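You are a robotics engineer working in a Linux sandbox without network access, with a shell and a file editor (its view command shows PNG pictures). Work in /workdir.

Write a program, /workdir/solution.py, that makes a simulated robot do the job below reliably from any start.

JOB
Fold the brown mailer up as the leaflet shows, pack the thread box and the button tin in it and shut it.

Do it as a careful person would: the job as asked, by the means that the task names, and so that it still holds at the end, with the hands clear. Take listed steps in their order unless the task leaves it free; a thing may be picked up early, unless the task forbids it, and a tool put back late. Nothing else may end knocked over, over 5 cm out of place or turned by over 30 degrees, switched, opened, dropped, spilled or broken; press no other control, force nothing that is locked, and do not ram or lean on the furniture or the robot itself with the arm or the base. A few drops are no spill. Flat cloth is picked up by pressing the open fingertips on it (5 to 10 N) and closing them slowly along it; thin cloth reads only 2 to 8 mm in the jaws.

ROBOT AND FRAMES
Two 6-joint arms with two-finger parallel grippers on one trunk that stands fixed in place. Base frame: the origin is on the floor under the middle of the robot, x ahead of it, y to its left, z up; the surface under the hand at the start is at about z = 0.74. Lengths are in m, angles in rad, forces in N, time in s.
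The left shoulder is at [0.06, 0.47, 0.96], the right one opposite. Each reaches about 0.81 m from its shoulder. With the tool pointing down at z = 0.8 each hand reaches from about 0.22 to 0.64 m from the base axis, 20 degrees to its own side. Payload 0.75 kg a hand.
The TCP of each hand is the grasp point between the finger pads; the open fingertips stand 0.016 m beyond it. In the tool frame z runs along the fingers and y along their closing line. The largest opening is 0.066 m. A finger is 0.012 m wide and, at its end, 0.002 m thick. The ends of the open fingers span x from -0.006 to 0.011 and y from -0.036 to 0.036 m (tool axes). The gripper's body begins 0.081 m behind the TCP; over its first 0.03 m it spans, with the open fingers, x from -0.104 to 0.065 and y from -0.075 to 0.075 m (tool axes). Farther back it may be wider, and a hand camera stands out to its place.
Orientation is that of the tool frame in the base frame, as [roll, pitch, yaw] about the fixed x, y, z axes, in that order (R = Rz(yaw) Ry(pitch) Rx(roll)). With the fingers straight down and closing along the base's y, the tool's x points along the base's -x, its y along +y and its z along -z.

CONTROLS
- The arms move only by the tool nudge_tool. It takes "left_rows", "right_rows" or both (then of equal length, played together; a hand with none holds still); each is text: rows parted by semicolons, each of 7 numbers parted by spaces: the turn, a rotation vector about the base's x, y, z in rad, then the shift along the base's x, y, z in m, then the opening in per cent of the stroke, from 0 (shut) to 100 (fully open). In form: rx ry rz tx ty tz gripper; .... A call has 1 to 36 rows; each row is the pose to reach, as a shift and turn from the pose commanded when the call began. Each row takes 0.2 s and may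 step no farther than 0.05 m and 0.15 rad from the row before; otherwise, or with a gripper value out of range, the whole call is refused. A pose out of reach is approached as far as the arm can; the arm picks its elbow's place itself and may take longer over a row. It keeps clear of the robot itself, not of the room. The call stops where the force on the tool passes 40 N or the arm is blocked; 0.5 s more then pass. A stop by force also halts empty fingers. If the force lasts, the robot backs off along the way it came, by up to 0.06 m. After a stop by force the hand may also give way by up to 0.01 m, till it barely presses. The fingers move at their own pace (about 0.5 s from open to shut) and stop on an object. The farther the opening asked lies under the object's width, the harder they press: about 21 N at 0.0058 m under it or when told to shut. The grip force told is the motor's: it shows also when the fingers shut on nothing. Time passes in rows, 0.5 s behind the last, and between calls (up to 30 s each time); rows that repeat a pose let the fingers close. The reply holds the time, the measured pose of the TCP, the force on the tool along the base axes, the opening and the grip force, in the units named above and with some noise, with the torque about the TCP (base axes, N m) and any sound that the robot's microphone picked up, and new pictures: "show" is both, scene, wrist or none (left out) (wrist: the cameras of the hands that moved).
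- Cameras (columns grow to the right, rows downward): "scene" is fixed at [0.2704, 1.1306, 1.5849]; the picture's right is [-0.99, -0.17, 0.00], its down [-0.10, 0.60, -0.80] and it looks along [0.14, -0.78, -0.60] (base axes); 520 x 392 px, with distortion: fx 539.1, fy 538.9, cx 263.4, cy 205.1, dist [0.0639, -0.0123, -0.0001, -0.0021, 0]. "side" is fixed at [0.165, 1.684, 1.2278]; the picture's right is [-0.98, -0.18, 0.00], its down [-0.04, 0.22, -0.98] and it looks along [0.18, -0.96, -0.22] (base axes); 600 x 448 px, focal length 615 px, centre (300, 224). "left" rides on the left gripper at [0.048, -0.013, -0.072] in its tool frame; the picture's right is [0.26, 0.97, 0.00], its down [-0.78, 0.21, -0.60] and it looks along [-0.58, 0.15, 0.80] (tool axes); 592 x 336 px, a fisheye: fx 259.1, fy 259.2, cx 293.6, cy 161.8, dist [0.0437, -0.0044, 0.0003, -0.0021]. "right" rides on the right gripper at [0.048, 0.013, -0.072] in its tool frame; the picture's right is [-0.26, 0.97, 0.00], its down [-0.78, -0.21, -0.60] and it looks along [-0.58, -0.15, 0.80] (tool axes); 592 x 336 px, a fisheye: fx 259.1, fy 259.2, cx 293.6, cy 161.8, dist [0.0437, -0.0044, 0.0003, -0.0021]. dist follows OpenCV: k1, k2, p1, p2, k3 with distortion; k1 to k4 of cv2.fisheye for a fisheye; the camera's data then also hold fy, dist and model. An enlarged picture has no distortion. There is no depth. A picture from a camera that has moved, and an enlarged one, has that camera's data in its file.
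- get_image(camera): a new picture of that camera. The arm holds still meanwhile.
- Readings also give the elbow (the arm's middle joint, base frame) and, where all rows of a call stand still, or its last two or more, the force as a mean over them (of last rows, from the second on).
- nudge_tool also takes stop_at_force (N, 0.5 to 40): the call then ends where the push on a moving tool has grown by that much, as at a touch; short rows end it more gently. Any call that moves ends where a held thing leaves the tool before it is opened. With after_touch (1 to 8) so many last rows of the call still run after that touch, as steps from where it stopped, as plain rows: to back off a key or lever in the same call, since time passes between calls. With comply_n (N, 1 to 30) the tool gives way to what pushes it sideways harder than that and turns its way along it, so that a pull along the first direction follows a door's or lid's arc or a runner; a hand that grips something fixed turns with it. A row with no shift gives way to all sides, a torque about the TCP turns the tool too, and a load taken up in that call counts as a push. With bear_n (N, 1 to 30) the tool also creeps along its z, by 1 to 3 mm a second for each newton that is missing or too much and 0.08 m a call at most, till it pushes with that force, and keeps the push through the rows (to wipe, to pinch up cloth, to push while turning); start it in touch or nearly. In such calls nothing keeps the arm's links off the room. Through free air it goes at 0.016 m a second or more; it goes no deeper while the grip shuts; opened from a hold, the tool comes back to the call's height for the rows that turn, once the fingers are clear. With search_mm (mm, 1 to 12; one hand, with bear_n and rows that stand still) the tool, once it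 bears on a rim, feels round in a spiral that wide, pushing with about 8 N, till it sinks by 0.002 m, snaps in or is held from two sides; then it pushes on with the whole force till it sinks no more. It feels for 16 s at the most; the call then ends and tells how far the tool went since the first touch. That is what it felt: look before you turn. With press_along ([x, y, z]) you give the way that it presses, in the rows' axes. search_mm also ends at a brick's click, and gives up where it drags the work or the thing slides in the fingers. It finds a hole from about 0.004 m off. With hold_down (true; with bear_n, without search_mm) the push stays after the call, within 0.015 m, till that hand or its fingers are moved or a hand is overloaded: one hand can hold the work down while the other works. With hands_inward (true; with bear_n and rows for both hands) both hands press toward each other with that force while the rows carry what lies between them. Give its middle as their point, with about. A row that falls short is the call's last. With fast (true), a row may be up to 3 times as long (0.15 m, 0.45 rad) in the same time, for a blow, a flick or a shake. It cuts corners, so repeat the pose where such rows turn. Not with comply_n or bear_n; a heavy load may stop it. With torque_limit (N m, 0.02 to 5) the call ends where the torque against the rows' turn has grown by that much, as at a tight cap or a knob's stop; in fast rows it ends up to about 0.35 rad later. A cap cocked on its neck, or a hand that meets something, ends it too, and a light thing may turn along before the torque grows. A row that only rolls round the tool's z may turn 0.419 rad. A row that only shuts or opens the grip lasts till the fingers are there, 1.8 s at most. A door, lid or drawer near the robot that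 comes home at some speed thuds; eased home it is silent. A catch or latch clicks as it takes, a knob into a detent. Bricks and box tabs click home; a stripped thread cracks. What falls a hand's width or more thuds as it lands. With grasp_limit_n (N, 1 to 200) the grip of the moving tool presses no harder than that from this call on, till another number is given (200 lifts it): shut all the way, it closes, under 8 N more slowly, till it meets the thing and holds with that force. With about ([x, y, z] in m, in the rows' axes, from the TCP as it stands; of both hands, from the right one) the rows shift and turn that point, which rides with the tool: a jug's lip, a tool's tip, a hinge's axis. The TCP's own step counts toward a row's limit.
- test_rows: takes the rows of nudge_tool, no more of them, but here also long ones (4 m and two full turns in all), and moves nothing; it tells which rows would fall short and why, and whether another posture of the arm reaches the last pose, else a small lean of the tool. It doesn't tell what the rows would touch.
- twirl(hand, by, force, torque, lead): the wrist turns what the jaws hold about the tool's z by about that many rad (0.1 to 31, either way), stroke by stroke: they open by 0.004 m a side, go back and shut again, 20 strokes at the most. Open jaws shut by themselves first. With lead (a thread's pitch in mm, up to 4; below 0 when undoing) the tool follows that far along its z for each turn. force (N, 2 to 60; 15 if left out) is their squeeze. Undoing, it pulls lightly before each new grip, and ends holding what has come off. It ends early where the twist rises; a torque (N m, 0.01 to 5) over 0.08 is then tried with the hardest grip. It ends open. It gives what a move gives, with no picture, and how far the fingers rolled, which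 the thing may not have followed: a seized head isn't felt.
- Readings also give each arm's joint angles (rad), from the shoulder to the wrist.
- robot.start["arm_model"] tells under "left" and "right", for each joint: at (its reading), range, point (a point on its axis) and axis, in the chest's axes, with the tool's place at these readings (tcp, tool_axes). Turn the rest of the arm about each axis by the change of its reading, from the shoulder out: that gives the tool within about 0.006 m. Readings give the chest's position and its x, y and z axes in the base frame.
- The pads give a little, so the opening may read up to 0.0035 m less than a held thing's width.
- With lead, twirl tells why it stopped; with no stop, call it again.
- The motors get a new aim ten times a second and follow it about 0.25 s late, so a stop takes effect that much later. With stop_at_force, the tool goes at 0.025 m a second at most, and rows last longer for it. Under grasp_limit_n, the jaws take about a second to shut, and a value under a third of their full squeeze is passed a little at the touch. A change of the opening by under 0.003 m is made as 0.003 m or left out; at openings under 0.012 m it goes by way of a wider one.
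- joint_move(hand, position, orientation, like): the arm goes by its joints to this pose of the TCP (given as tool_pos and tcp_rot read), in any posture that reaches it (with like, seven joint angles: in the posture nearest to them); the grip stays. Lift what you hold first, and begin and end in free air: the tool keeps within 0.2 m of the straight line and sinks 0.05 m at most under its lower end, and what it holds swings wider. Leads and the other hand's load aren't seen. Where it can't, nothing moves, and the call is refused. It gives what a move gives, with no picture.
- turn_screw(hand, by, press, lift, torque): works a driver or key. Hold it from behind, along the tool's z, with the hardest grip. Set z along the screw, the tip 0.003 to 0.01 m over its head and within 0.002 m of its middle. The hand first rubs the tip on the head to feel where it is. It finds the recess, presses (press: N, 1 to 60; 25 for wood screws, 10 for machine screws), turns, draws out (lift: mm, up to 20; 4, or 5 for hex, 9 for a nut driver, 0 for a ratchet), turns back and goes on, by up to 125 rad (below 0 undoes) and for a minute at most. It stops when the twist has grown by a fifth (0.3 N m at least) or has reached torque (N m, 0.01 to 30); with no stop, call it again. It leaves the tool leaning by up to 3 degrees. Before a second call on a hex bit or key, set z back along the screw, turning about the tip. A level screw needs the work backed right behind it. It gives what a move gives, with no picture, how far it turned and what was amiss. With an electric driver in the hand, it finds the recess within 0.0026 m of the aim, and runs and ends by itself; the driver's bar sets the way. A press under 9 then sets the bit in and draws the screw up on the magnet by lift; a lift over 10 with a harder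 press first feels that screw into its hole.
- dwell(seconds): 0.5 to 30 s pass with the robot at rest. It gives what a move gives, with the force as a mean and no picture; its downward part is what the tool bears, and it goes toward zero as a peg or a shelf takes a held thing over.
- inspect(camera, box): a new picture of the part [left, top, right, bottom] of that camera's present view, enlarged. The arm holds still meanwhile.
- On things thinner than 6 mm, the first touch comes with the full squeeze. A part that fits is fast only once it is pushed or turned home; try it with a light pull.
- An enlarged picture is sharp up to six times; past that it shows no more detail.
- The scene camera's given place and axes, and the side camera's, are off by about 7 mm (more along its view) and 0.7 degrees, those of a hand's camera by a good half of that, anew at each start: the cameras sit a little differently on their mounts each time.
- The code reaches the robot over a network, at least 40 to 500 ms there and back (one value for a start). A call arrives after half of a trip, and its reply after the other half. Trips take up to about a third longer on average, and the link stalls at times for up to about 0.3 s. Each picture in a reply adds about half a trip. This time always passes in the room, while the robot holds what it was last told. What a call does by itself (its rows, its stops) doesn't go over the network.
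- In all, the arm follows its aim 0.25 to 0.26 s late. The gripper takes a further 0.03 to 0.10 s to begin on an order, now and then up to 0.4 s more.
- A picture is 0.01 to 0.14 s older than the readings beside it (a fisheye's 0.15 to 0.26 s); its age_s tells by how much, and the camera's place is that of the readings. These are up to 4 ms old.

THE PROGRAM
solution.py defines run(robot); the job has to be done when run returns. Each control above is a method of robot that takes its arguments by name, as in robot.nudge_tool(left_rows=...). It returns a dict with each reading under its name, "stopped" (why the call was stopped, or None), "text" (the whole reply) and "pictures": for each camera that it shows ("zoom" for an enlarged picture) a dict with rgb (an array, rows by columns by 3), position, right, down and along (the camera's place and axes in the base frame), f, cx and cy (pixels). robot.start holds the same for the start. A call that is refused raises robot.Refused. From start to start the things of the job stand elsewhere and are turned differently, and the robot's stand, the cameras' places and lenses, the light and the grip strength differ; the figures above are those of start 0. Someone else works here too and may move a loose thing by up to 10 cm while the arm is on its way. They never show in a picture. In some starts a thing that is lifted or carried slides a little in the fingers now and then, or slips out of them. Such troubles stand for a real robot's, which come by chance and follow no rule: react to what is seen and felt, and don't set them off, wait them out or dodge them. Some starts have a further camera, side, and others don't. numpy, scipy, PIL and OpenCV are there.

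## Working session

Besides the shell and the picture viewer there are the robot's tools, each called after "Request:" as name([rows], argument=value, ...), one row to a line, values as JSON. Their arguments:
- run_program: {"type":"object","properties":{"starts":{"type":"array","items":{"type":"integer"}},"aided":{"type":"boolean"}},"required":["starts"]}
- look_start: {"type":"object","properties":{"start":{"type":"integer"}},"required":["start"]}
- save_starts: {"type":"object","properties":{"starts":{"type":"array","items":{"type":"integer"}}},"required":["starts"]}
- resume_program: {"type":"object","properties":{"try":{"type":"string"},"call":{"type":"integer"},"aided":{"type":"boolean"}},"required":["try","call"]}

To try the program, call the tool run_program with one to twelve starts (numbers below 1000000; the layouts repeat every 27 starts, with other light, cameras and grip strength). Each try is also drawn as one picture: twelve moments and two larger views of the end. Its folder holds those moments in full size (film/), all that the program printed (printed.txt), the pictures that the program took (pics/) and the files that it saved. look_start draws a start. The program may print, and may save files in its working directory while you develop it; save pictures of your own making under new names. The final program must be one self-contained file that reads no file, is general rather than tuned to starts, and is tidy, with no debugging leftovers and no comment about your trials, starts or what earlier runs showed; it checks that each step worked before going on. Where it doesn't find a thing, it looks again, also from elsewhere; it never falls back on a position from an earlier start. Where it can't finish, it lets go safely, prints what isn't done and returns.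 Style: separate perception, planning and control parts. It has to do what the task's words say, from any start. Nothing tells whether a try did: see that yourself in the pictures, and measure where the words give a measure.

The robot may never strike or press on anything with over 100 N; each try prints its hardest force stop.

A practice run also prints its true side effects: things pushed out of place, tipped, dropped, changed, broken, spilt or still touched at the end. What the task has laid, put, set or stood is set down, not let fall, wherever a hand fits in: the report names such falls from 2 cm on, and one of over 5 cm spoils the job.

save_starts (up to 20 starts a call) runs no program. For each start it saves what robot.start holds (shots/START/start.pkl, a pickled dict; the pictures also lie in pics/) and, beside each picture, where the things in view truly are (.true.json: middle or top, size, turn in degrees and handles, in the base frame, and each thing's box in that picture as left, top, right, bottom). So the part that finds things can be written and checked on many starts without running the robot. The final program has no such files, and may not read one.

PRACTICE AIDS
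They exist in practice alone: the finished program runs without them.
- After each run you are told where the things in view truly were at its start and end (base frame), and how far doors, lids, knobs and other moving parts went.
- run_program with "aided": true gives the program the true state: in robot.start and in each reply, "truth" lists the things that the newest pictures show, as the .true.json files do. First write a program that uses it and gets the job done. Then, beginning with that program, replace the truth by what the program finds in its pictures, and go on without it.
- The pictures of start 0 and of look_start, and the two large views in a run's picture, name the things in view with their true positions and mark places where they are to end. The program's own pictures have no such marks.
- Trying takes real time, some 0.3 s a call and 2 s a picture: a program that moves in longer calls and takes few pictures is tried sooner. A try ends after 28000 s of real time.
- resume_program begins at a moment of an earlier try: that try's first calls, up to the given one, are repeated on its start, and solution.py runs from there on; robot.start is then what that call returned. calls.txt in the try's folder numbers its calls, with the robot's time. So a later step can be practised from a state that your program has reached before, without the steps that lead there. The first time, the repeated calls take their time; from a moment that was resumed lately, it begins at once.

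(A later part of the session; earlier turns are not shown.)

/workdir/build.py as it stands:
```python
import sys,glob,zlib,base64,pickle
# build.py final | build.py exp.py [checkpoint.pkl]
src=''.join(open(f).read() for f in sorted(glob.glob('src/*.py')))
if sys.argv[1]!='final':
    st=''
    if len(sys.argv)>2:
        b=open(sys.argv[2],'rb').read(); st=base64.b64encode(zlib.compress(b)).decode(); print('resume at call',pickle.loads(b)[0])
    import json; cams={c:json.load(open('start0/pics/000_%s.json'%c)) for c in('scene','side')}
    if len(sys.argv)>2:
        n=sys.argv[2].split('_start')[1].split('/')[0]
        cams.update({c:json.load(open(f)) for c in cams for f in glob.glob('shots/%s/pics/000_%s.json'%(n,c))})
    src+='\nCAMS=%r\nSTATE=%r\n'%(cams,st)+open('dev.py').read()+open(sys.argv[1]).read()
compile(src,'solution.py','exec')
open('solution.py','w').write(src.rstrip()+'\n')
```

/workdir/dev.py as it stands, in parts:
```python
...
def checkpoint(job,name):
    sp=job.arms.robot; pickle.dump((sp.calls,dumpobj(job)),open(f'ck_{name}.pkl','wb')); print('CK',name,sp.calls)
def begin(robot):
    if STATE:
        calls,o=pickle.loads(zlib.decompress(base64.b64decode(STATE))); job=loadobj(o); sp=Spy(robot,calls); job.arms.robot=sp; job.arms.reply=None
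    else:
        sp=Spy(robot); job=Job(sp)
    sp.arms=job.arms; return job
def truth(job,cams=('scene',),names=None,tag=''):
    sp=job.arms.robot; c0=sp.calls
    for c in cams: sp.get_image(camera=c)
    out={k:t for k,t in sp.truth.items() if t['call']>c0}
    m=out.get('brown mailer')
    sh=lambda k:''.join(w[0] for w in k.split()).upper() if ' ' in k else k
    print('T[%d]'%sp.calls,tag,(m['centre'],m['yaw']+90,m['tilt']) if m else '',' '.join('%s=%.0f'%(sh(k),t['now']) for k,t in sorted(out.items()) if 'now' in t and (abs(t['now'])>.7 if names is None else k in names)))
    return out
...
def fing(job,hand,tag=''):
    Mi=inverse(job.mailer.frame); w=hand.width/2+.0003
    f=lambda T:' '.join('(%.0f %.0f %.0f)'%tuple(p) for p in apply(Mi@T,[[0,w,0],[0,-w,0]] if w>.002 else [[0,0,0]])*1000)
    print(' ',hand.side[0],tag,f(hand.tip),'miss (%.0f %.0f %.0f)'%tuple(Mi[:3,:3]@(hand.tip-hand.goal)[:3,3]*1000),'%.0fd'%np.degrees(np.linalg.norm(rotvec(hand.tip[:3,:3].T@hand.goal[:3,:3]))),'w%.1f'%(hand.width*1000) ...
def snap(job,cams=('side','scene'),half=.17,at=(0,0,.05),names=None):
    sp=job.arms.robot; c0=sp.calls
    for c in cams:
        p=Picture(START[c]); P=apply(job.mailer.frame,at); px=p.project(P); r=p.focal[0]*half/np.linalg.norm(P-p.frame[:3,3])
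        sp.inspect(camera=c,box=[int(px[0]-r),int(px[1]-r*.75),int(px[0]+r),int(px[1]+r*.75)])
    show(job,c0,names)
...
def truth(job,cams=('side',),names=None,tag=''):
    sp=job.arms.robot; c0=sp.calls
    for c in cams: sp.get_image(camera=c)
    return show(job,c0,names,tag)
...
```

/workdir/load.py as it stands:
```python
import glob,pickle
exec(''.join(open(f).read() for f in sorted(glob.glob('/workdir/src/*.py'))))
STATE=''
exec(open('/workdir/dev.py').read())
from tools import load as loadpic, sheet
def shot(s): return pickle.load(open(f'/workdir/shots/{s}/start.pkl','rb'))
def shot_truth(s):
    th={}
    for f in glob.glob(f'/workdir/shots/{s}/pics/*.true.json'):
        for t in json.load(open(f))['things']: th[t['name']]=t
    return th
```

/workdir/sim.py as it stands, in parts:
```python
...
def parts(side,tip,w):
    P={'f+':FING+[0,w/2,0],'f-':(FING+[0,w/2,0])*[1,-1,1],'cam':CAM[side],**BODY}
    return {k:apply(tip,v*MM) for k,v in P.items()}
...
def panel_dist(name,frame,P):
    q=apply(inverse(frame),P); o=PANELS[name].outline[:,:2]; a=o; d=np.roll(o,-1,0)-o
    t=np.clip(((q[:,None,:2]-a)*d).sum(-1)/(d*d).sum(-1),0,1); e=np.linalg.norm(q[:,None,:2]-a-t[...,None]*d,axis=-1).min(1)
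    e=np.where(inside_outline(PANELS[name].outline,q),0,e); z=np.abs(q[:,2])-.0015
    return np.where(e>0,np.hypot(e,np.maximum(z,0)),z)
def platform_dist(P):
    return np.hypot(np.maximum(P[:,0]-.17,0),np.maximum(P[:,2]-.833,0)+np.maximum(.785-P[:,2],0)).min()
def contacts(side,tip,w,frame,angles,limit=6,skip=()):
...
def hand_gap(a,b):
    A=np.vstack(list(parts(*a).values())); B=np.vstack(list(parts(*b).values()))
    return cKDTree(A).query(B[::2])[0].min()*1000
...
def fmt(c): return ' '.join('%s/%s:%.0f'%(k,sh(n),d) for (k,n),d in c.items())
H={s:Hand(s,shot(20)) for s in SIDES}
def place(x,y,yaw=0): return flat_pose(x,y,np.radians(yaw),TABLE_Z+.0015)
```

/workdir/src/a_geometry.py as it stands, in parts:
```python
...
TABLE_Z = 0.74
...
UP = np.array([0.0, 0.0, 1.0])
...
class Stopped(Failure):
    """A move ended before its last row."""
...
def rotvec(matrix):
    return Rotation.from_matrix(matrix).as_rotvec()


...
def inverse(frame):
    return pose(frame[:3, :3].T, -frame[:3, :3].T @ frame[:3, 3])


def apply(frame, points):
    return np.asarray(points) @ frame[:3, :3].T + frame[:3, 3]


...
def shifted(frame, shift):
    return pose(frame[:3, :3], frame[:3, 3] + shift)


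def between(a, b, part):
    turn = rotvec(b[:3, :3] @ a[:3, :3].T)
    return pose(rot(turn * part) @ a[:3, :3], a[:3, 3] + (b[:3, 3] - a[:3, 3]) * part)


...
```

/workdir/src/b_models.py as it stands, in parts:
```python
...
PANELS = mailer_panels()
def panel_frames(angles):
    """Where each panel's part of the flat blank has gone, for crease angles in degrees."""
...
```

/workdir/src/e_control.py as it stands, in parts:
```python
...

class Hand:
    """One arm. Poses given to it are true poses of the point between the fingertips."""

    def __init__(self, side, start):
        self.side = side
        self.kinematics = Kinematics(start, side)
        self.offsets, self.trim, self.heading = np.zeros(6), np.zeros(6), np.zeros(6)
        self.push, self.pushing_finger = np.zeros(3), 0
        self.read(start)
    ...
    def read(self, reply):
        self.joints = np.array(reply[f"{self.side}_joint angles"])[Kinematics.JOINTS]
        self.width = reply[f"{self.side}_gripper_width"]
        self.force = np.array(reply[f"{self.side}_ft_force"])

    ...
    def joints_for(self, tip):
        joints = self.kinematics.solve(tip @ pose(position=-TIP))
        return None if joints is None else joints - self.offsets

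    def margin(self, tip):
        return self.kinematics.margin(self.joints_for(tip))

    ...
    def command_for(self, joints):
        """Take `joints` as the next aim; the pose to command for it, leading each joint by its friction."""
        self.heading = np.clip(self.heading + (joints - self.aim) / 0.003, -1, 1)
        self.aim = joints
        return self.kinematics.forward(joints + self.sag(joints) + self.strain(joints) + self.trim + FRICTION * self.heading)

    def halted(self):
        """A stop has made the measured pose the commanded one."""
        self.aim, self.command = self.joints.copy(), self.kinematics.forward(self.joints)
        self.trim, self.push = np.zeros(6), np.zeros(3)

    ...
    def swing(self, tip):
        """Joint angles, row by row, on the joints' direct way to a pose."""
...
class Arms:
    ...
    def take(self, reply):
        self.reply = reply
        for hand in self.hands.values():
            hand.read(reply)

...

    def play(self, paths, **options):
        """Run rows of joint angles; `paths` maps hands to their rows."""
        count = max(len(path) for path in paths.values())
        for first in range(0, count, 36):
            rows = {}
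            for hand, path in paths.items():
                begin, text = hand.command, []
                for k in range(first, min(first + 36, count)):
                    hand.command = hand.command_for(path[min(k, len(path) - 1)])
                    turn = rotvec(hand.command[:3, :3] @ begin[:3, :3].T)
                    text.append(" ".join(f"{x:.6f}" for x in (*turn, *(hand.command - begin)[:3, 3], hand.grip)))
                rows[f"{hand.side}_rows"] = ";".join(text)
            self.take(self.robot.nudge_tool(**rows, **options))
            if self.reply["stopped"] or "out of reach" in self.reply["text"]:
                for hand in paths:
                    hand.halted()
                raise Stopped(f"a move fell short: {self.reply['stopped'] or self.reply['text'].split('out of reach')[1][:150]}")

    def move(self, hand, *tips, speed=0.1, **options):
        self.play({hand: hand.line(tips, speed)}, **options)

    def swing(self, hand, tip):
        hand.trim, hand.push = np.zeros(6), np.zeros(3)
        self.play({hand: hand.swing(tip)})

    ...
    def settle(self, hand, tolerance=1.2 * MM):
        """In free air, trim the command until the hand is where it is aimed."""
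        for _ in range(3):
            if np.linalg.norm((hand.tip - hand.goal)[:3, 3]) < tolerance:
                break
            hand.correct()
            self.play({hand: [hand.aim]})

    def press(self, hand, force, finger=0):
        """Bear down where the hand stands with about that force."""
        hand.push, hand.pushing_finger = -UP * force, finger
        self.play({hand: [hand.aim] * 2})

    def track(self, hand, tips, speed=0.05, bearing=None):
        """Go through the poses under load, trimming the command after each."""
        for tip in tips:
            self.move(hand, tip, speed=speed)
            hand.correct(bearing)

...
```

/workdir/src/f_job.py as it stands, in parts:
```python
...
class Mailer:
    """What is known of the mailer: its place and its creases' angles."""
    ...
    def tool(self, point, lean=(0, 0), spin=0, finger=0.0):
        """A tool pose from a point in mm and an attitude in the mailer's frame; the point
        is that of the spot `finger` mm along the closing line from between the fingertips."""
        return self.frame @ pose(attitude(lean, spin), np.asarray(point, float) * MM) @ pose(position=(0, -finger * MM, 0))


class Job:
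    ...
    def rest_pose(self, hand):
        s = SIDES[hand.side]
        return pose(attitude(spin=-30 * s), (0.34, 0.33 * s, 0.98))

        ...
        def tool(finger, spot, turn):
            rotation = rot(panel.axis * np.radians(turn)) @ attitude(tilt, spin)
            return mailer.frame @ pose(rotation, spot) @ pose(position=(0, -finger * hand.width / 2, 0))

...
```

Request:
resume_program(try="007_start20", call=29, aided=true)

```text
start 20: the program ran to its end; ended at 167 s after 62 calls; force stops 0; side effects: parcel is still touched; picture: runs/025_start20/film.png
truly, at the start (base frame, m): brown mailer middle [0.335, 0.095, 0.741], turned -80.0 degrees; thread box middle [0.421, -0.202, 0.753], turned 24.0 degrees; brown mailer inside top [0.339, 0.095, 0.743], turned -80.0 degrees; button tin middle [0.461, -0.277, 0.752], turned 38.0 degrees; brown mailer back wall middle [0.415, 0.109, 0.741], turned to -0.0 degrees (shut 90.0, open 0.0); brown mailer front wall middle [0.256, 0.08, 0.741], turned to -0.0 degrees (shut 90.0, open 0.0); brown mailer left outer wall middle [0.314, 0.211, 0.741], turned to -0.0 degrees (shut 90.0, open 0.0); brown mailer right outer wall middle [0.356, -0.022, 0.741], turned to -0.0 degrees (shut 90.0, open 0.0); brown mailer left back ear middle [0.394, 0.214, 0.741], turned to 0.0 degrees (shut 90.0, open 0.0); brown mailer left front ear middle [0.238, 0.186, 0.741], turned to -0.0 degrees (shut 90.0, open 0.0); brown mailer right back ear middle [0.432, 0.003, 0.741], turned to 0.0 degrees (shut 90.0, open 0.0); brown mailer right front ear middle [0.276, -0.025, 0.741], turned to -0.0 degrees (shut 90.0, open 0.0); brown mailer left wall top middle [0.308, 0.243, 0.741], turned to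 -0.0 degrees (shut 90.0, open 0.0); brown mailer right wall top middle [0.362, -0.054, 0.741], turned to -0.0 degrees (shut 90.0, open 0.0); brown mailer lid middle [0.493, 0.123, 0.741], turned to -0.0 degrees (shut 90.0, open 0.0); brown mailer left inner wall middle [0.303, 0.275, 0.741], turned to -0.0 degrees (shut 90.0, open 0.0)
truly, at the end (base frame, m): brown mailer middle [0.361, 0.151, 0.741], turned -87.0 degrees; thread box middle [0.421, -0.202, 0.753], turned 24.0 degrees; brown mailer inside top [0.365, 0.152, 0.743], turned -87.0 degrees; button tin middle [0.461, -0.277, 0.752], turned 38.0 degrees; brown mailer right outer wall middle [0.366, 0.034, 0.742], turned to 0.5 degrees (shut 90.0, open 0.0); brown mailer right front ear middle [0.287, 0.041, 0.742], turned to 1.2 degrees (shut 90.0, open 0.0); brown mailer front wall middle [0.281, 0.148, 0.742], turned to 0.9 degrees (shut 90.0, open 0.0); brown mailer right wall top middle [0.368, 0.001, 0.742], turned to -0.0 degrees (shut 90.0, open 0.0); brown mailer left lid wing middle [0.512, 0.256, 0.77], turned to 16.9 degrees (shut 90.0, open 0.0); brown mailer right back ear middle [0.443, 0.048, 0.753], turned to -1.4 degrees (shut 90.0, open 0.0); brown mailer back wall middle [0.439, 0.155, 0.755], turned to 26.4 degrees (shut 90.0, open 0.0); brown mailer left back ear middle [0.433, 0.262, 0.754], turned to 0.4 degrees (shut 90.0, open 0.0); brown mailer right inner wall middle [0.369, -0.031, 0.742], turned to -0.0 degrees (shut 90.0, open 0.0); brown mailer left wall top middle [0.355, 0.302, 0.742], turned to 1.3 degrees (shut 90.0, open 0.0); brown mailer left inner wall middle [0.353, 0.334, 0.744], turned to 1.2 degrees (shut 90.0, open 0.0); brown mailer left outer wall middle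 [0.356, 0.269, 0.742], turned to 0.4 degrees (shut 90.0, open 0.0)
truly, parts that move: brown mailer back wall turns from 90 (shut) to 0 (open) degrees: -0 at the start, -0 to 74.6 on the way, 26.4 at the end; brown mailer front wall turns from 90 (shut) to 0 (open) degrees: -0 at the start, -0 to 6.6 on the way, 0.9 at the end; brown mailer left outer wall turns from 90 (shut) to 0 (open) degrees: -0 at the start, -0 to 0.4 on the way, 0.4 at the end; brown mailer right outer wall turns from 90 (shut) to 0 (open) degrees: -0 at the start, -0 to 3.2 on the way, 0.5 at the end; brown mailer left back ear turns from 90 (shut) to 0 (open) degrees: 0 at the start, 0 to 0.4 on the way, 0.4 at the end; brown mailer left front ear turns from 90 (shut) to 0 (open) degrees: -0 at the start, -0 to -0 on the way, 0 at the end; brown mailer right back ear turns from 90 (shut) to 0 (open) degrees: 0 at the start, -1.6 to 0.5 on the way, -1.4 at the end; brown mailer right front ear turns from 90 (shut) to 0 (open) degrees: -0 at the start, -0 to 3.3 on the way, 1.2 at the end
[362.8 149.7 740. ] [0.  0.  3.1]
T[37]  (362 151 742 y3 t0) 
  r hold (-16 -49 4) miss (-1 1 0) 1d w0.0 F(-4 -6 15) T[47]  (362 151 741 y3 t0) 
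CK hold 47
  l down (169 132 0) (169 66 5) miss (5 -2 4) 1d w66.0 F(-5 3 4) 
  l touch (167 128 -1) (168 61 3) miss (3 5 2) 1d w66.0 F(-9 7 4) 
  l step 2.3 (167 128 -1) (168 62 1) miss (1 0 -0) 1d w66.0 F(0 0 10) 
  l step 2.6 (167 128 -2) (167 61 1) miss (-1 -0 -0) 1d w66.0 F(3 -3 17) 
  l closed (168 127 -1) (168 71 1) miss (0 4 0) 1d w54.8 F(-3 3 20) 
  l 8 (166 126 5) (167 71 1) miss (-1 -0 -1) 1d w54.6 F(-3 3 11) 
  l up (166 113 33) (167 72 2) miss (-1 0 -2) 6d w51.3 F(-3 10 20) T[62]  (362 151 741 y3 t0) LLW=44
T[65]  (362 151 741 y3 t0) LLW=19
CK wing 65
  l low (140 136 1) (140 97 55) miss (0 1 -1) 0d w66.0 F(9 -1 -7) 
  l in (128 94 -1) (130 56 53) miss (1 6 -1) 2d w65.4 F(0 6 4) T[73]  (362 151 741 y3 t0) LLW=19
  l 6 (122 77 1) (122 38 55) miss (-4 -4 -6) 1d w66.0 F(7 0 -9) T[75]  (363 151 741 y3 t0) BW=4 LLW=27
  l 15 (124 72 14) (124 33 68) miss (-0 2 -4) 1d w66.0 F(8 1 -11) T[77]  (366 150 743 y1 t1) BW=13 LLW=30
  l 30 (116 72 36) (122 34 90) miss (-1 4 -0) 0d w66.0 F(13 2 -11) T[79]  (366 150 745 y1 t4) BW=28 FW=4 LLW=28
  l 50 (100 71 54) (127 35 104) miss (-1 2 -2) 2d w66.0 F(12 1 -13) T[81]  (367 149 746 y0 t3) BW=53 FW=2 LLW=19 lid=-6 ROW=3
  l 70 (90 78 66) (134 50 107) miss (10 10 -3) 4d w66.0 F(14 5 -14) T[83]  (362 153 752 y3 t7) BW=50 FW=6 LLW=19 lid=-24 RFE=3 ROW=3
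  l 90 (63 75 78) (122 60 105) miss (10 9 3) 4d w66.0 F(15 7 -10) T[85]  (361 153 750 y3 t6) BW=73 FW=5 LLW=17 lid=-56 RFE=2 ROW=3
  l 112 (10 47 79) (75 37 89) miss (-15 -21 7) 3d w66.0 F(8 -2 -6) T[87]  (361 151 741 y3 t0) BW=26 LLW=17 lid=-31
  l out (103 149 80) (131 114 129) miss (-3 1 -2) 1d w66.0 F(9 -2 -6) T[91]  (361 151 741 y3 t0) BW=26 LLW=17
CK end 91
```

```bash
cd /workdir && cat > t.py <<'E'
from sim import *
def arc(e,a,r,v,off=-1.5):
    a=np.radians(a); return (e*(51.5+r*np.cos(a)-off*np.sin(a)),v,r*np.sin(a)+off*np.cos(a))
PL=(place(.362,.15,3),place(.365,.21,0),place(.365,.15,-10))
hold=((-15,-50,4),(-30,-35),0)
def need(T,w,ang,n):
    for x in range(0,100,5):
        c=contacts('left',T,w,PL[0],{**ang,n:x},0,skip=[k for k in PANELS if k!=n])
        if not c: return x
for r in (75,):
  for a,le,sp in ((15,(0,55),-5),(30,(0,55),-20),(50,(0,55),-40),(70,(0,55),-60),(90,(0,55),-90),(110,(0,55),-110),(125,(0,55),-125),(140,(0,55),-135),(110,(15,50),-100),(125,(15,50),-110),(140,(15,50),-120)):
    ang={'back':a,'left wing':25}
    M=Mailer(PL[0]); Ts=[Mailer(pl).tool(arc(1,a,r,68,-3),le,sp,33.3) for pl in PL]
    print(a,le,sp,np.array([H['left'].margin(T) for T in Ts])*100,'gap %.0f'%hand_gap(('left',Ts[0],66),('right',M.tool(*hold),0)),'f-',apply(inverse(PL[0])@Ts[0],[0,-.033,0])*1000,'wing',need(Ts[0],66,ang,'left wing'),fmt(contacts('left',Ts[0],66,PL[0],ang,8,skip=['left wing'])),'|',fmt(contacts('right',M.tool(*hold),0,PL[0],ang,8,skip=['floor'])))
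E
python3 t.py
```

```text
15 (0, 55) -5 [50.9 49.4 38. ] gap 159 f- [118.9  30.1  70.6] wing None f+/lid:-1 | 
30 (0, 55) -20 [58.4 57.  45.8] gap 147 f- [95.3 32.3 85.9] wing None f+/lid:-1 | 
50 (0, 55) -40 [68.  66.7 55.8] gap 127 f- [59.4 38.9 97.1] wing None f+/lid:-1 | 
70 (0, 55) -60 [75.8 74.6 64.3] gap 110 f- [22.6 49.  96.6] wing 55 f+/lid:-1 | 
90 (0, 55) -90 [51.9 51.2 63.7] gap 116 f- [-11.8  68.   75. ] wing 0 f+/lid:1 | 
110 (0, 55) -110 [ 4.6  5.3 18.5] gap 128 f- [-33.6  81.   52.9] wing 0 f+/lid:1 | d405/RW:-1
125 (0, 55) -125 [14.7 12.9 -1.4] gap 128 f- [-43.4  89.8  32. ] wing 0 f+/lid:1 | rail/lid:6 rail/tuck:6 d405/RW:5
140 (0, 55) -135 [42.7 39.9 24.4] gap 122 f- [-50.9  94.9  12.1] wing 0 f+/lid:1 f-/LO:6 | f+/lid:-1 f+/RW:-1 f-/RW:-0 rail/lid:-1 rail/tuck:-1 rail/RW:-1 motor/RW:1
110 (15, 50) -100 [70.4 65.5 65.8] gap 122 f- [-35.8  82.4  77.6] wing 0 f+/lid:0 | d405/RW:-1
125 (15, 50) -110 [44.8 40.8 51.6] gap 128 f- [-51.8  89.3  60.1] wing 0 f+/lid:0 | rail/lid:6 rail/tuck:6 d405/RW:5
140 (15, 50) -120 [18.  15.2 27. ] gap 122 f- [-63.1  95.5  38.5] wing 0 f+/lid:-0 | f+/lid:-1 f+/RW:-1 f-/RW:-0 rail/lid:-1 rail/tuck:-1 rail/RW:-1 motor/RW:1
```

```bash
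cd /workdir && cat > t.py <<'E'
from sim import *
def arc(e,a,r,v,off=-1.5):
    a=np.radians(a); return (e*(51.5+r*np.cos(a)-off*np.sin(a)),v,r*np.sin(a)+off*np.cos(a))
PL=(place(.362,.15,3),place(.365,.21,0),place(.365,.15,-10))
hold=((-25,-55,4),(-36,-30),0)
print([H['right'].margin(Mailer(p).tool(*hold)) for p in PL])
for a,le,sp in ((70,(0,55),-60),(90,(10,50),-85),(105,(20,42),-105),(120,(25,30),-125),(135,(20,18),-150),(150,(12,8),-170),(168,(5,3),-175)):
    ang={'back':a,'left wing':18}
    M=Mailer(PL[0]); Ts=[Mailer(pl).tool(arc(1,a,75,66,-3),le,sp,33.3) for pl in PL]
    print(a,le,sp,np.array([H['left'].margin(T) for T in Ts])*100,np.degrees(H['left'].joints_for(Ts[0]))[3:],'gap %.0f'%hand_gap(('left',Ts[0],66),('right',M.tool(*hold),0)),'f-',apply(inverse(PL[0])@Ts[0],[0,-.033,0])*1000,fmt(contacts('left',Ts[0],66,PL[0],ang,8)),'|',fmt(contacts('right',M.tool(*hold),0,PL[0],ang,15,skip=['floor'])) if a<136 else '')
E
python3 t.py
```

```text
[np.float64(0.26151881522213394), np.float64(0.15235311119682593), np.float64(0.2742900910771846)]
70 (0, 55) -60 [75.7 74.5 64.2] [  81.5   52.4 -108.4] gap 117 f- [22.6 47.  96.6] f+/lid:-1 f+/LW:-1 rail/LW:3 | f+/front:14 f-/front:10 f-/RO:13 f-/RFE:12
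90 (10, 50) -85 [78.2 77.1 66.3] [  68.6   56.  -119.4] gap 114 f- [-10.2  67.   89.5] f+/lid:1 f+/LW:3 rail/LW:7 | f+/front:14 f-/front:10 f-/RO:13 f-/RFE:12
105 (20, 42) -105 [76.5 75.7 64.4] [  55.    61.4 -124.1] gap 126 f- [-27.4  86.6  82. ] f+/lid:1 f+/LW:6 | f+/front:14 f-/front:10 f-/RO:13 f-/RFE:12
120 (25, 30) -125 [75.7 67.7 64.4] [  42.    63.5 -129.5] gap 132 f- [-36.9 105.   70. ] f+/lid:1 f+/LW:8 f-/LW:-1 | f+/front:14 f-/front:10 f-/RO:13 f-/RFE:12 d405/RW:8
135 (20, 18) -150 [56.6 41.3 44.3] [  30.4   56.8 -142.6] gap 114 f- [-33.7 122.4  48.9] f+/lid:0 f-/LW:-1 | f+/front:14 f+/lid:11 f+/RW:13 f-/front:10 f-/RO:13 f-/RFE:12 rail/lid:-1 rail/tuck:-1 rail/RW:6 motor/RW:13
150 (12, 8) -170 [45.7 27.1 26.7] [  17.8   48.7 -148.8] gap 84 f- [-24.2 130.8  33.5] f+/lid:0 | 
168 (5, 3) -175 [56.6 35.5 32.2] [   8.5   40.  -142.6] gap 65 f- [-27.1 132.   15.6] f+/lid:1 | 
```

```bash
cd /workdir && cat > exp.py <<'E'
def arc(e,a,r,v,off=-1.5):
    a=np.radians(a); return (e*(51.5+r*np.cos(a)-off*np.sin(a)),v,r*np.sin(a)+off*np.cos(a))
def experiment(job):
    A=job.arms; L,R=A.left,A.right; M=job.mailer
    Hd=lambda z,b=0:M.tool((-25-b,-55-b,z),(-36,-30),0)
    R.push*=0; A.move(R,Hd(14),speed=.05); A.settle(R); A.move(R,Hd(4),speed=.02); A.press(R,12); fing(job,R,'hold'); truth(job)
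    S=lambda p,sp=0,le=(0,55):M.tool(p,le,sp,33.3)
    A.move(L,S((140,140,45)),speed=.12); A.move(L,S((140,135,2)),speed=.05); A.settle(L)
    A.move(L,S((134,112,-1)),S((128,88,-1)),speed=.04); fing(job,L,'in'); print()
    W=lambda a,v,le,sp:S(arc(1,a,75,v,-2.5),sp,le)
    path=[(6,78,(0,55),0),(15,69,(0,55),-5),(30,67,(0,55),-20),(50,67,(0,55),-40),(70,67,(0,55),-60),(90,67,(10,50),-85),(105,67,(20,42),-105),(122,67,(22,28),-135)]
    for p in path:
        A.track(L,[W(*p)],speed=.05); fing(job,L,p[0]); truth(job) if p[0] in(6,50,90) else snap(job,('side',))
    R.push*=0; A.move(R,Hd(15,5),Hd(40,70),speed=.08); A.swing(R,job.rest_pose(R)); truth(job)
    checkpoint(job,'122')
    path=[(135,67,(18,15),-155),(150,67,(12,8),-170),(163,67,(5,3),-175)]
    for p in path:
        A.track(L,[W(*p)],speed=.05); fing(job,L,p[0]); snap(job,('side',))
    A.move(L,*[W(*p) for p in [(150,67,(12,8),-170),(130,67,(20,15),-175),(110,67,(30,25),-175),(85,67,(35,35),-175),(70,80,(35,35),-175)]],speed=.06); L.trim*=0
    fing(job,L,'out'); snap(job)
E
python3 build.py exp.py runs/025_start20/ck_wing.pkl
```

```text
resume at call 65
```

Request:
resume_program(try="025_start20", call=65, aided=true)

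```text
start 20: the program ran to its end; ended at 173 s after 30 calls; force stops 0; side effects: parcel left dust is still touched; parcel lid is still touched; picture: runs/026_start20/film.png
truly, at the start (base frame, m): brown mailer middle [0.335, 0.095, 0.741], turned -80.0 degrees; thread box middle [0.421, -0.202, 0.753], turned 24.0 degrees; brown mailer inside top [0.339, 0.095, 0.743], turned -80.0 degrees; button tin middle [0.461, -0.277, 0.752], turned 38.0 degrees; brown mailer back wall middle [0.415, 0.109, 0.741], turned to -0.0 degrees (shut 90.0, open 0.0); brown mailer front wall middle [0.256, 0.08, 0.741], turned to -0.0 degrees (shut 90.0, open 0.0); brown mailer left outer wall middle [0.314, 0.211, 0.741], turned to -0.0 degrees (shut 90.0, open 0.0); brown mailer right outer wall middle [0.356, -0.022, 0.741], turned to -0.0 degrees (shut 90.0, open 0.0); brown mailer left back ear middle [0.394, 0.214, 0.741], turned to 0.0 degrees (shut 90.0, open 0.0); brown mailer left front ear middle [0.238, 0.186, 0.741], turned to -0.0 degrees (shut 90.0, open 0.0); brown mailer right back ear middle [0.432, 0.003, 0.741], turned to 0.0 degrees (shut 90.0, open 0.0); brown mailer right front ear middle [0.276, -0.025, 0.741], turned to -0.0 degrees (shut 90.0, open 0.0); brown mailer left wall top middle [0.308, 0.243, 0.741], turned to -0.0 degrees (shut 90.0, open 0.0); brown mailer right wall top middle [0.362, -0.054, 0.741], turned to -0.0 degrees (shut 90.0, open 0.0); brown mailer lid middle [0.493, 0.123, 0.741], turned to -0.0 degrees (shut 90.0, open 0.0); brown mailer left inner wall middle [0.303, 0.275, 0.741], turned to -0.0 degrees (shut 90.0, open 0.0)
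truly, at the end (base frame, m): brown mailer middle [0.291, 0.126, 0.742], turned -70.0 degrees; thread box middle [0.421, -0.202, 0.753], turned 24.0 degrees; brown mailer inside top [0.295, 0.127, 0.743], turned -70.0 degrees; button tin middle [0.461, -0.277, 0.752], turned 38.0 degrees; brown mailer left lid wing middle [0.344, 0.25, 0.843], turned to 14.8 degrees (shut 90.0, open 0.0); brown mailer right front ear middle [0.254, -0.002, 0.742], turned to 0.8 degrees (shut 90.0, open 0.0); brown mailer left back ear middle [0.313, 0.249, 0.767], turned to 0.1 degrees (shut 90.0, open 0.0); brown mailer right outer wall middle [0.333, 0.015, 0.742], turned to 0.3 degrees (shut 90.0, open 0.0); brown mailer right wall top middle [0.344, -0.015, 0.742], turned to -0.0 degrees (shut 90.0, open 0.0); brown mailer lid middle [0.383, 0.16, 0.84], turned to 1.1 degrees (shut 90.0, open 0.0); brown mailer back wall middle [0.352, 0.149, 0.769], turned to 64.2 degrees (shut 90.0, open 0.0); brown mailer front wall middle [0.216, 0.098, 0.742], turned to 1.1 degrees (shut 90.0, open 0.0); brown mailer right inner wall middle [0.355, -0.045, 0.742], turned to -0.0 degrees (shut 90.0, open 0.0); brown mailer right back ear middle [0.389, 0.048, 0.767], turned to 0.0 degrees (shut 90.0, open 0.0); brown mailer tuck flap middle [0.412, 0.171, 0.909], turned to 0.1 degrees (shut 90.0, open 0.0); brown mailer left outer wall middle [0.25, 0.237, 0.742], turned to 0.1 degrees (shut 90.0, open 0.0)
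truly, parts that move: brown mailer back wall turns from 90 (shut) to 0 (open) degrees: -0 at the start, -0 to 116.9 on the way, 64.2 at the end; brown mailer front wall turns from 90 (shut) to 0 (open) degrees: -0 at the start, -0 to 4.5 on the way, 1.1 at the end; brown mailer left outer wall turns from 90 (shut) to 0 (open) degrees: -0 at the start, -0 to 0.1 on the way, 0.1 at the end; brown mailer right outer wall turns from 90 (shut) to 0 (open) degrees: -0 at the start, -0 to 1 on the way, 0.3 at the end; brown mailer left back ear turns from 90 (shut) to 0 (open) degrees: 0 at the start, 0 to 0.1 on the way, 0.1 at the end; brown mailer left front ear turns from 90 (shut) to 0 (open) degrees: -0 at the start, -0 to -0 on the way, 0 at the end; brown mailer right back ear turns from 90 (shut) to 0 (open) degrees: 0 at the start, 0 to 0 on the way, 0 at the end; brown mailer right front ear turns from 90 (shut) to 0 (open) degrees: -0 at the start, -0 to 0.8 on the way, 0.8 at the end
  r hold (-24 -53 5) miss (1 2 1) 3d w0.0 F(-0 1 11) T[72]  (362 151 741 y3 t0) LLW=19
  l in (134 100 -2) (136 62 52) miss (7 12 -1) 2d w65.8 F(6 5 0) 
  l 6 (126 83 2) (127 45 56) miss (0 5 -3) 1d w66.0 F(6 0 -10) T[80]  (363 151 741 y3 t0) BW=3 LLW=26
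  l 15 (129 76 15) (123 38 69) miss (4 7 -3) 1d w66.0 F(11 1 -9) T[82]  (366 150 742 y1 t1) BW=10 LLW=33
  l 30 (124 75 35) (101 38 86) miss (6 7 -1) 1d w66.0 F(13 2 -10) T[84]  (366 149 746 y1 t4) BW=17 FW=4 LLW=35
  l 50 (107 71 57) (64 41 99) miss (5 4 1) 1d w66.0 F(13 3 -8) T[86]  (367 149 745 y0 t4) BW=44 FW=4 LLW=32
  l 70 (79 66 70) (22 46 97) miss (-0 -1 0) 0d w66.0 F(11 3 -9) T[88]  (370 146 744 y-2 t1) BW=78 LLW=31
  l 90 (49 56 81) (-16 60 95) miss (-5 -10 6) 2d w66.0 F(2 -0 -7) T[90]  (360 151 741 y4 t0) BW=91 LLW=20
  l 105 (28 58 76) (-34 80 85) miss (-6 -8 3) 2d w66.0 F(-5 2 3) T[92]  (359 151 741 y5 t0) BW=104 LLW=20
  l 122 (15 62 68) (-33 109 63) miss (1 -4 3) 1d w66.0 F(6 -1 -4) T[94]  (359 151 741 y5 t0) BW=117 LLW=15
FAILURE a move fell short: , approached as far as the arm can: row 7 (row 7: the arm would meet the robot's body; short by 0.017 m and 0.0 rad)
right joints allow a turn about t
CK end 95
```

```bash
cd /workdir
cat > t.py <<'E'
from sim import *
import itertools
PL=(place(.365,.15,0),place(.365,.205,0))
moving=['back','lid','tuck','right wing','right back ear']
FR={a:panel_frames({'back':a}) for a in range(90,171,5)}
res=[]
for (u,v) in ((-25,-55),(-42,-70),(-75,-50),(-100,-50),(-100,-75),(-40,-100),(-40,-135)):
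  best=[]
  for la,lb,sp in itertools.product(range(-40,11,10),range(-50,-19,10),range(-90,181,30)):
    if np.hypot(la,lb)>52: continue
    Ts=[Mailer(p).tool((u,v,5),(la,lb),sp) for p in PL]
    m=[H['right'].margin(T) for T in Ts]
    if m[0]<.08: continue
    P=parts('right',Ts[0],0)
    if min(Q[:,2].min() for k,Q in P.items() if k[0]!='f')<TABLE_Z+.012: continue
    Q=np.vstack([x[::3] for x in P.values()])
    if platform_dist(Q)<.015: continue
    Q=apply(inverse(PL[0]),Q); amax=85
    for a,F in FR.items():
        if min(panel_dist(n,F[n],Q).min() for n in moving)<.008: break
        amax=a
    best.append((amax,round(m[1],2),la,lb,sp))
  best.sort(reverse=True); print((u,v),[tuple(map(float,b)) for b in best[:2]],[tuple(map(float,b)) for b in best if b[1]>.08][:2])
E
time python3 t.py
```

```text
(-25, -55) [(120.0, 0.08, -40.0, -20.0, -30.0), (115.0, 0.19, -30.0, -30.0, -30.0)] [(115.0, 0.19, -30.0, -30.0, -30.0), (110.0, 0.18, -20.0, -30.0, 180.0)]
(-42, -70) [(135.0, 0.15, -30.0, -40.0, 30.0), (135.0, 0.15, -40.0, -20.0, 0.0)] [(135.0, 0.15, -30.0, -40.0, 30.0), (135.0, 0.15, -40.0, -20.0, 0.0)]
(-75, -50) [(125.0, 0.22, -30.0, -30.0, -30.0), (125.0, 0.13, -30.0, -20.0, -30.0)] [(125.0, 0.22, -30.0, -30.0, -30.0), (125.0, 0.13, -30.0, -20.0, -30.0)]
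(-100, -50) [(125.0, 0.24, -10.0, -30.0, -30.0), (120.0, 0.26, 0.0, -40.0, 150.0)] [(125.0, 0.24, -10.0, -30.0, -30.0), (120.0, 0.26, 0.0, -40.0, 150.0)]
(-100, -75) [(145.0, 0.26, 0.0, -50.0, 60.0), (125.0, 0.32, -10.0, -30.0, -30.0)] [(145.0, 0.26, 0.0, -50.0, 60.0), (125.0, 0.32, -10.0, -30.0, -30.0)]
(-40, -100) [(140.0, 0.27, -30.0, -30.0, 30.0), (135.0, 0.31, 0.0, -50.0, 60.0)] [(140.0, 0.27, -30.0, -30.0, 30.0), (135.0, 0.31, 0.0, -50.0, 60.0)]
(-40, -135) [(170.0, 0.38, 0.0, -50.0, 60.0), (170.0, 0.34, 0.0, -40.0, 90.0)] [(170.0, 0.38, 0.0, -50.0, 60.0), (170.0, 0.34, 0.0, -40.0, 90.0)]
real	0m31.563s
user	0m31.594s
sys	0m0.076s
```

```bash
cd /workdir && cat > t.py <<'E'
from sim import *
PL=(place(.362,.15,3),place(.365,.205,0))
for hold,amax in ((((-5,-50,4),(-32,-28),-30),100),(((-15,-138,4),(0,-38),90),165),(((0,-136,4),(-10,-38),90),165)):
  print([H['right'].margin(Mailer(p).tool(*hold)) for p in PL],[fmt(contacts('right',Mailer(PL[0]).tool(*hold),0,PL[0],{'back':a},12,skip=['floor','right outer','right top'])) for a in (amax-20,amax-10,amax)])
E
python3 t.py
cat > exp.py <<'E'
def arc(e,a,r,v,off=-1.5):
    a=np.radians(a); return (e*(51.5+r*np.cos(a)-off*np.sin(a)),v,r*np.sin(a)+off*np.cos(a))
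def experiment(job):
    A=job.arms; L,R=A.left,A.right; M=job.mailer
    def hold(p,le,sp):
        R.push=np.zeros(3); A.move(R,shifted(R.goal,UP*.025),M.tool((*p,30),le,sp),M.tool((*p,12),le,sp),speed=.1); A.settle(R); A.move(R,M.tool((*p,4),le,sp),speed=.02); A.press(R,12); fing(job,R,'hold'); truth(job)
    hold((-5,-50),(-32,-28),-30)
    S=lambda p,sp=0,le=(0,55):M.tool(p,le,sp,33.3)
    A.move(L,S((140,140,45)),speed=.12); A.move(L,S((140,135,2)),speed=.05); A.settle(L)
    A.move(L,S((134,112,0)),S((127,86,0)),speed=.04); fing(job,L,'in'); print()
    W=lambda a,v,le,sp:S(arc(1,a,75,v,-2.5),sp,le)
    path=[(5,75,(0,55),0),(15,67,(0,55),-5),(30,67,(0,55),-20),(50,67,(0,55),-40),(70,67,(0,55),-60),(90,67,(10,50),-85),(105,67,(20,42),-105),(122,67,(22,28),-135),(135,67,(18,15),-155),(150,67,(12,8),-170),(162,67,(5,3),-175)]
    for p in path[:6]:
        A.track(L,[W(*p)],speed=.05); fing(job,L,p[0]); truth(job)
    L.trim=L.trim*.3
    A.move(L,*[W(*p) for p in path[4:2:-1]],speed=.06);fing(job,L,'relax'); truth(job)
    checkpoint(job,'relax')
    hold((-15,-138),(0,-38),90)
    for p in path[4:]:
        A.track(L,[W(*p)],speed=.05); fing(job,L,p[0]); snap(job,('side',))
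    L.trim=L.trim*.3
    A.move(L,*[W(*p) for p in [(150,67,(12,8),-170),(130,67,(20,15),-175),(110,67,(30,25),-175),(85,67,(35,35),-175),(70,80,(35,35),-175)]],speed=.06); L.trim*=0
    fing(job,L,'out'); snap(job)
E
python3 build.py exp.py runs/025_start20/ck_wing.pkl
```

```text
[np.float64(0.24168249395490948), np.float64(0.12270329967301263)] ['rail/RFE:12', 'rail/RFE:12', 'rail/RFE:12']
[np.float64(0.4257474454709787), np.float64(0.354805526548422)] ['f+/RI:8 f-/RI:8', 'f+/RI:8 f-/RI:8', 'f+/RI:8 f-/RI:8']
[np.float64(0.22798625921870624), np.float64(0.1978656559641654)] ['f+/RI:8 f-/RI:9', 'f+/RI:8 f-/RI:9 f-/RBE:10', 'f+/RI:8 f+/RBE:11 f-/RI:9 f-/RBE:8']
resume at call 65
```

Request:
resume_program(try="025_start20", call=65, aided=true)

```text
start 20: the program crashed; ended at 166 s after 25 calls; force stops 0; side effects: parcel is still touched; parcel lid is still touched; picture: runs/027_start20/film.png
truly, at the start (base frame, m): brown mailer middle [0.335, 0.095, 0.741], turned -80.0 degrees; thread box middle [0.421, -0.202, 0.753], turned 24.0 degrees; brown mailer inside top [0.339, 0.095, 0.743], turned -80.0 degrees; button tin middle [0.461, -0.277, 0.752], turned 38.0 degrees; brown mailer back wall middle [0.415, 0.109, 0.741], turned to -0.0 degrees (shut 90.0, open 0.0); brown mailer front wall middle [0.256, 0.08, 0.741], turned to -0.0 degrees (shut 90.0, open 0.0); brown mailer left outer wall middle [0.314, 0.211, 0.741], turned to -0.0 degrees (shut 90.0, open 0.0); brown mailer right outer wall middle [0.356, -0.022, 0.741], turned to -0.0 degrees (shut 90.0, open 0.0); brown mailer left back ear middle [0.394, 0.214, 0.741], turned to 0.0 degrees (shut 90.0, open 0.0); brown mailer left front ear middle [0.238, 0.186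, 0.741], turned to -0.0 degrees (shut 90.0, open 0.0); brown mailer right back ear middle [0.432, 0.003, 0.741], turned to 0.0 degrees (shut 90.0, open 0.0); brown mailer right front ear middle [0.276, -0.025, 0.741], turned to -0.0 degrees (shut 90.0, open 0.0); brown mailer left wall top middle [0.308, 0.243, 0.741], turned to -0.0 degrees (shut 90.0, open 0.0); brown mailer right wall top middle [0.362, -0.054, 0.741], turned to -0.0 degrees (shut 90.0, open 0.0); brown mailer lid middle [0.493, 0.123, 0.741], turned to -0.0 degrees (shut 90.0, open 0.0); brown mailer left inner wall middle [0.303, 0.275, 0.741], turned to -0.0 degrees (shut 90.0, open 0.0)
truly, at the end (base frame, m): brown mailer middle [0.362, 0.15, 0.741], turned -87.0 degrees; thread box middle [0.421, -0.202, 0.753], turned 24.0 degrees; brown mailer inside top [0.366, 0.151, 0.743], turned -87.0 degrees; button tin middle [0.461, -0.277, 0.752], turned 38.0 degrees; brown mailer left lid wing middle [0.395, 0.25, 0.85], turned to 20.5 degrees (shut 90.0, open 0.0); brown mailer right outer wall middle [0.369, 0.033, 0.742], turned to 0.0 degrees (shut 90.0, open 0.0); brown mailer lid middle [0.408, 0.153, 0.85], turned to 1.7 degrees (shut 90.0, open 0.0); brown mailer right back ear middle [0.419, 0.046, 0.77], turned to 0.0 degrees (shut 90.0, open 0.0); brown mailer back wall middle [0.412, 0.153, 0.771], turned to 92.1 degrees (shut 90.0, open 0.0); brown mailer left back ear middle [0.406, 0.261, 0.77], turned to 0.1 degrees (shut 90.0, open 0.0); brown mailer right front ear middle [0.289, 0.039, 0.742], turned to 0.0 degrees (shut 90.0, open 0.0); brown mailer front wall middle [0.282, 0.146, 0.742], turned to 0.0 degrees (shut 90.0, open 0.0); brown mailer right wall top middle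 [0.371, 0.0, 0.742], turned to -0.0 degrees (shut 90.0, open 0.0); brown mailer tuck flap middle [0.403, 0.153, 0.926], turned to 0.1 degrees (shut 90.0, open 0.0); brown mailer left outer wall middle [0.355, 0.268, 0.742], turned to 0.0 degrees (shut 90.0, open 0.0); brown mailer right lid wing middle [0.414, 0.055, 0.851], turned to 0.0 degrees (shut 90.0, open 0.0)
truly, parts that move: brown mailer back wall turns from 90 (shut) to 0 (open) degrees: -0 at the start, -0 to 92.1 on the way, 92.1 at the end; brown mailer front wall turns from 90 (shut) to 0 (open) degrees: -0 at the start, -0 to -0 on the way, 0 at the end; brown mailer left outer wall turns from 90 (shut) to 0 (open) degrees: -0 at the start, -0 to -0 on the way, 0 at the end; brown mailer right outer wall turns from 90 (shut) to 0 (open) degrees: -0 at the start, -0 to -0 on the way, 0 at the end; brown mailer left back ear turns from 90 (shut) to 0 (open) degrees: 0 at the start, 0 to 0.1 on the way, 0.1 at the end; brown mailer left front ear turns from 90 (shut) to 0 (open) degrees: -0 at the start, -0 to -0 on the way, 0 at the end; brown mailer right back ear turns from 90 (shut) to 0 (open) degrees: 0 at the start, 0 to 0 on the way, 0 at the end; brown mailer right front ear turns from 90 (shut) to 0 (open) degrees: -0 at the start, -0 to -0 on the way, 0 at the end
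  r hold (-5 -48 3) miss (-0 2 -1) 2d w0.0 F(-0 1 12) T[71]  (362 151 741 y3 t0) LLW=19
  l in (127 90 -2) (128 51 53) miss (1 4 -2) 1d w66.0 F(10 -1 -7) 
  l 5 (128 80 1) (129 41 55) miss (2 4 -3) 1d w66.0 F(-1 1 -7) T[79]  (363 151 742 y3 t0) BW=4 LLW=26
  l 15 (129 76 14) (123 37 68) miss (5 9 -3) 1d w66.0 F(10 1 -11) T[81]  (364 150 741 y2 t0) BW=12 LLW=33
  l 30 (122 73 35) (99 36 86) miss (4 6 -1) 1d w66.0 F(12 2 -10) T[83]  (365 150 741 y1 t0) BW=30 LLW=33
  l 50 (104 70 55) (61 40 96) miss (2 3 -1) 1d w66.0 F(12 3 -8) T[85]  (366 149 741 y1 t0) BW=52 LLW=27
  l 70 (77 59 72) (19 41 99) miss (-3 -8 3) 1d w66.0 F(10 -0 -7) T[87]  (366 149 741 y1 t0) BW=80 LLW=20
  l 90 (50 58 81) (-15 61 95) miss (-4 -8 5) 2d w66.0 F(2 -0 -7) T[89]  (362 150 741 y3 t0) BW=92 LLW=20
CK end 89
Traceback (most recent call last):
  File "solution.py", line 861, in run
    try: experiment(job)
         ~~~~~~~~~~^^^^^
  File "solution.py", line 879, in experiment
    A.move(L,*[W(*p) for p in path[4:2:-1]],speed=.06);fing(job,L,'relax'); truth(job)
    ~~~~~~^^^^^^^^^^^^^^^^^^^^^^^^^^^^^^^^^^^^^^^^^^^^
  File "solution.py", line 618, in move
    self.play({hand: hand.line(tips, speed)}, **options)
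    ~~~~~~~~~^^^^^^^^^^^^^^^^^^^^^^^^^^^^^^^^^^^^^^^^^^^
  File "solution.py", line 611, in play
    self.take(self.robot.nudge_tool(**rows, **options))
              ~~~~~~~~~~~~~~~~~~~~~^^^^^^^^^^^^^^^^^^^
  File "solution.py", line 792, in g
    r=f(**kw); s.calls+=1; s._t(r)
Refused: row 1 steps farther than a row can; nothing moved
```

```bash
cd /workdir && python3 - <<'E'
s=open('src/e_control.py').read()
a=s.index("    def play("); b=s.index("    def move(")
s=s[:a]+'''    def play(self, paths, **options):
        """Run rows of joint angles; `paths` maps hands to their rows."""
        steps, last = [], {hand: hand.command for hand in paths}
        for k in range(max(len(path) for path in paths.values())):
            new = {hand: hand.command_for(path[min(k, len(path) - 1)]) for hand, path in paths.items()}
            parts = int(max(step_length(last[hand], new[hand]) for hand in paths)) + 1
            steps += [{hand: between(last[hand], new[hand], (i + 1) / parts) for hand in paths} for i in range(parts)]
            last = new
        for first in range(0, len(steps), 36):
            rows = {f"{hand.side}_rows": hand.rows([step[hand] for step in steps[first:first + 36]]) for hand in paths}
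            self.take(self.robot.nudge_tool(**rows, **options))
            if self.reply["stopped"] or "out of reach" in self.reply["text"]:
                for hand in paths:
                    hand.halted()
                raise Stopped(f"a move fell short: {self.reply['stopped'] or self.reply['text'].split('out of reach')[1][:150]}")

'''+s[b:]
s=s.replace('''    def halted(self''','''    def rows(self, commands):
        """The text of one call's rows."""
        begin, self.command = self.command, commands[-1]
        rows = [(*rotvec(c[:3, :3] @ begin[:3, :3].T), *(c - begin)[:3, 3], self.grip) for c in commands]
        return ";".join(" ".join(f"{x:.6f}" for x in row) for row in rows)

    def halted(self''')
s=s.replace('''class Hand:''','''def step_length(a, b):
    """The step between two poses, as a part of the longest that a row may take."""
    return max(np.linalg.norm((b - a)[:3, 3]) / 0.048, np.linalg.norm(rotvec(b[:3, :3] @ a[:3, :3].T)) / 0.145)


class Hand:''')
open('src/e_control.py','w').write(s)
E
cat > exp.py <<'E'
def arc(e,a,r,v,off=-1.5):
    a=np.radians(a); return (e*(51.5+r*np.cos(a)-off*np.sin(a)),v,r*np.sin(a)+off*np.cos(a))
def experiment(job):
    A=job.arms; L,R=A.left,A.right; M=job.mailer
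    def hold(p,le,sp):
        R.push=np.zeros(3); A.move(R,shifted(R.goal,UP*.025),M.tool((*p,30),le,sp),M.tool((*p,12),le,sp),speed=.1); A.settle(R); A.move(R,M.tool((*p,4),le,sp),speed=.02); A.press(R,12); fing(job,R,'hold'); truth(job)
    hold((-5,-50),(-32,-28),-30)
    S=lambda p,sp=0,le=(0,55):M.tool(p,le,sp,33.3)
    A.move(L,S((140,140,45)),speed=.12); A.move(L,S((140,135,2)),speed=.05); A.settle(L)
    A.move(L,S((134,112,0)),S((127,84,0)),speed=.04); fing(job,L,'in'); print()
    W=lambda a,v,le,sp:S(arc(1,a,73,v,-2.5),sp,le)
    path=[(5,72,(0,55),0),(15,62,(0,55),-5),(30,60,(0,55),-20),(50,60,(0,55),-40),(70,62,(0,55),-60),(92,64,(10,50),-85),(105,64,(20,42),-105),(122,64,(22,28),-135),(135,66,(18,15),-155),(150,66,(12,8),-170),(162,66,(5,3),-175)]
    for i,j in ((0,3),(3,6)):
        A.move(L,*[W(*p) for p in path[i:j]],speed=.05); fing(job,L,path[j-1][0]); truth(job)
    A.move(L,*[W(*p) for p in path[4:2:-1]],speed=.06);fing(job,L,'relax'); truth(job)
    checkpoint(job,'relax')
    hold((-15,-138),(0,-38),90)
    for i,j in ((4,6),(6,8),(8,9),(9,11)):
        A.move(L,*[W(*p) for p in path[i:j]],speed=.05); fing(job,L,path[j-1][0]); snap(job,('side',))
    A.move(L,*[W(*p) for p in [(150,67,(12,8),-170),(130,67,(20,15),-175),(110,67,(30,25),-175),(85,67,(35,35),-175),(70,80,(35,35),-175)]],speed=.06); L.trim*=0
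    fing(job,L,'out'); snap(job)
E
python3 build.py exp.py runs/025_start20/ck_wing.pkl
```

```text
resume at call 65
```

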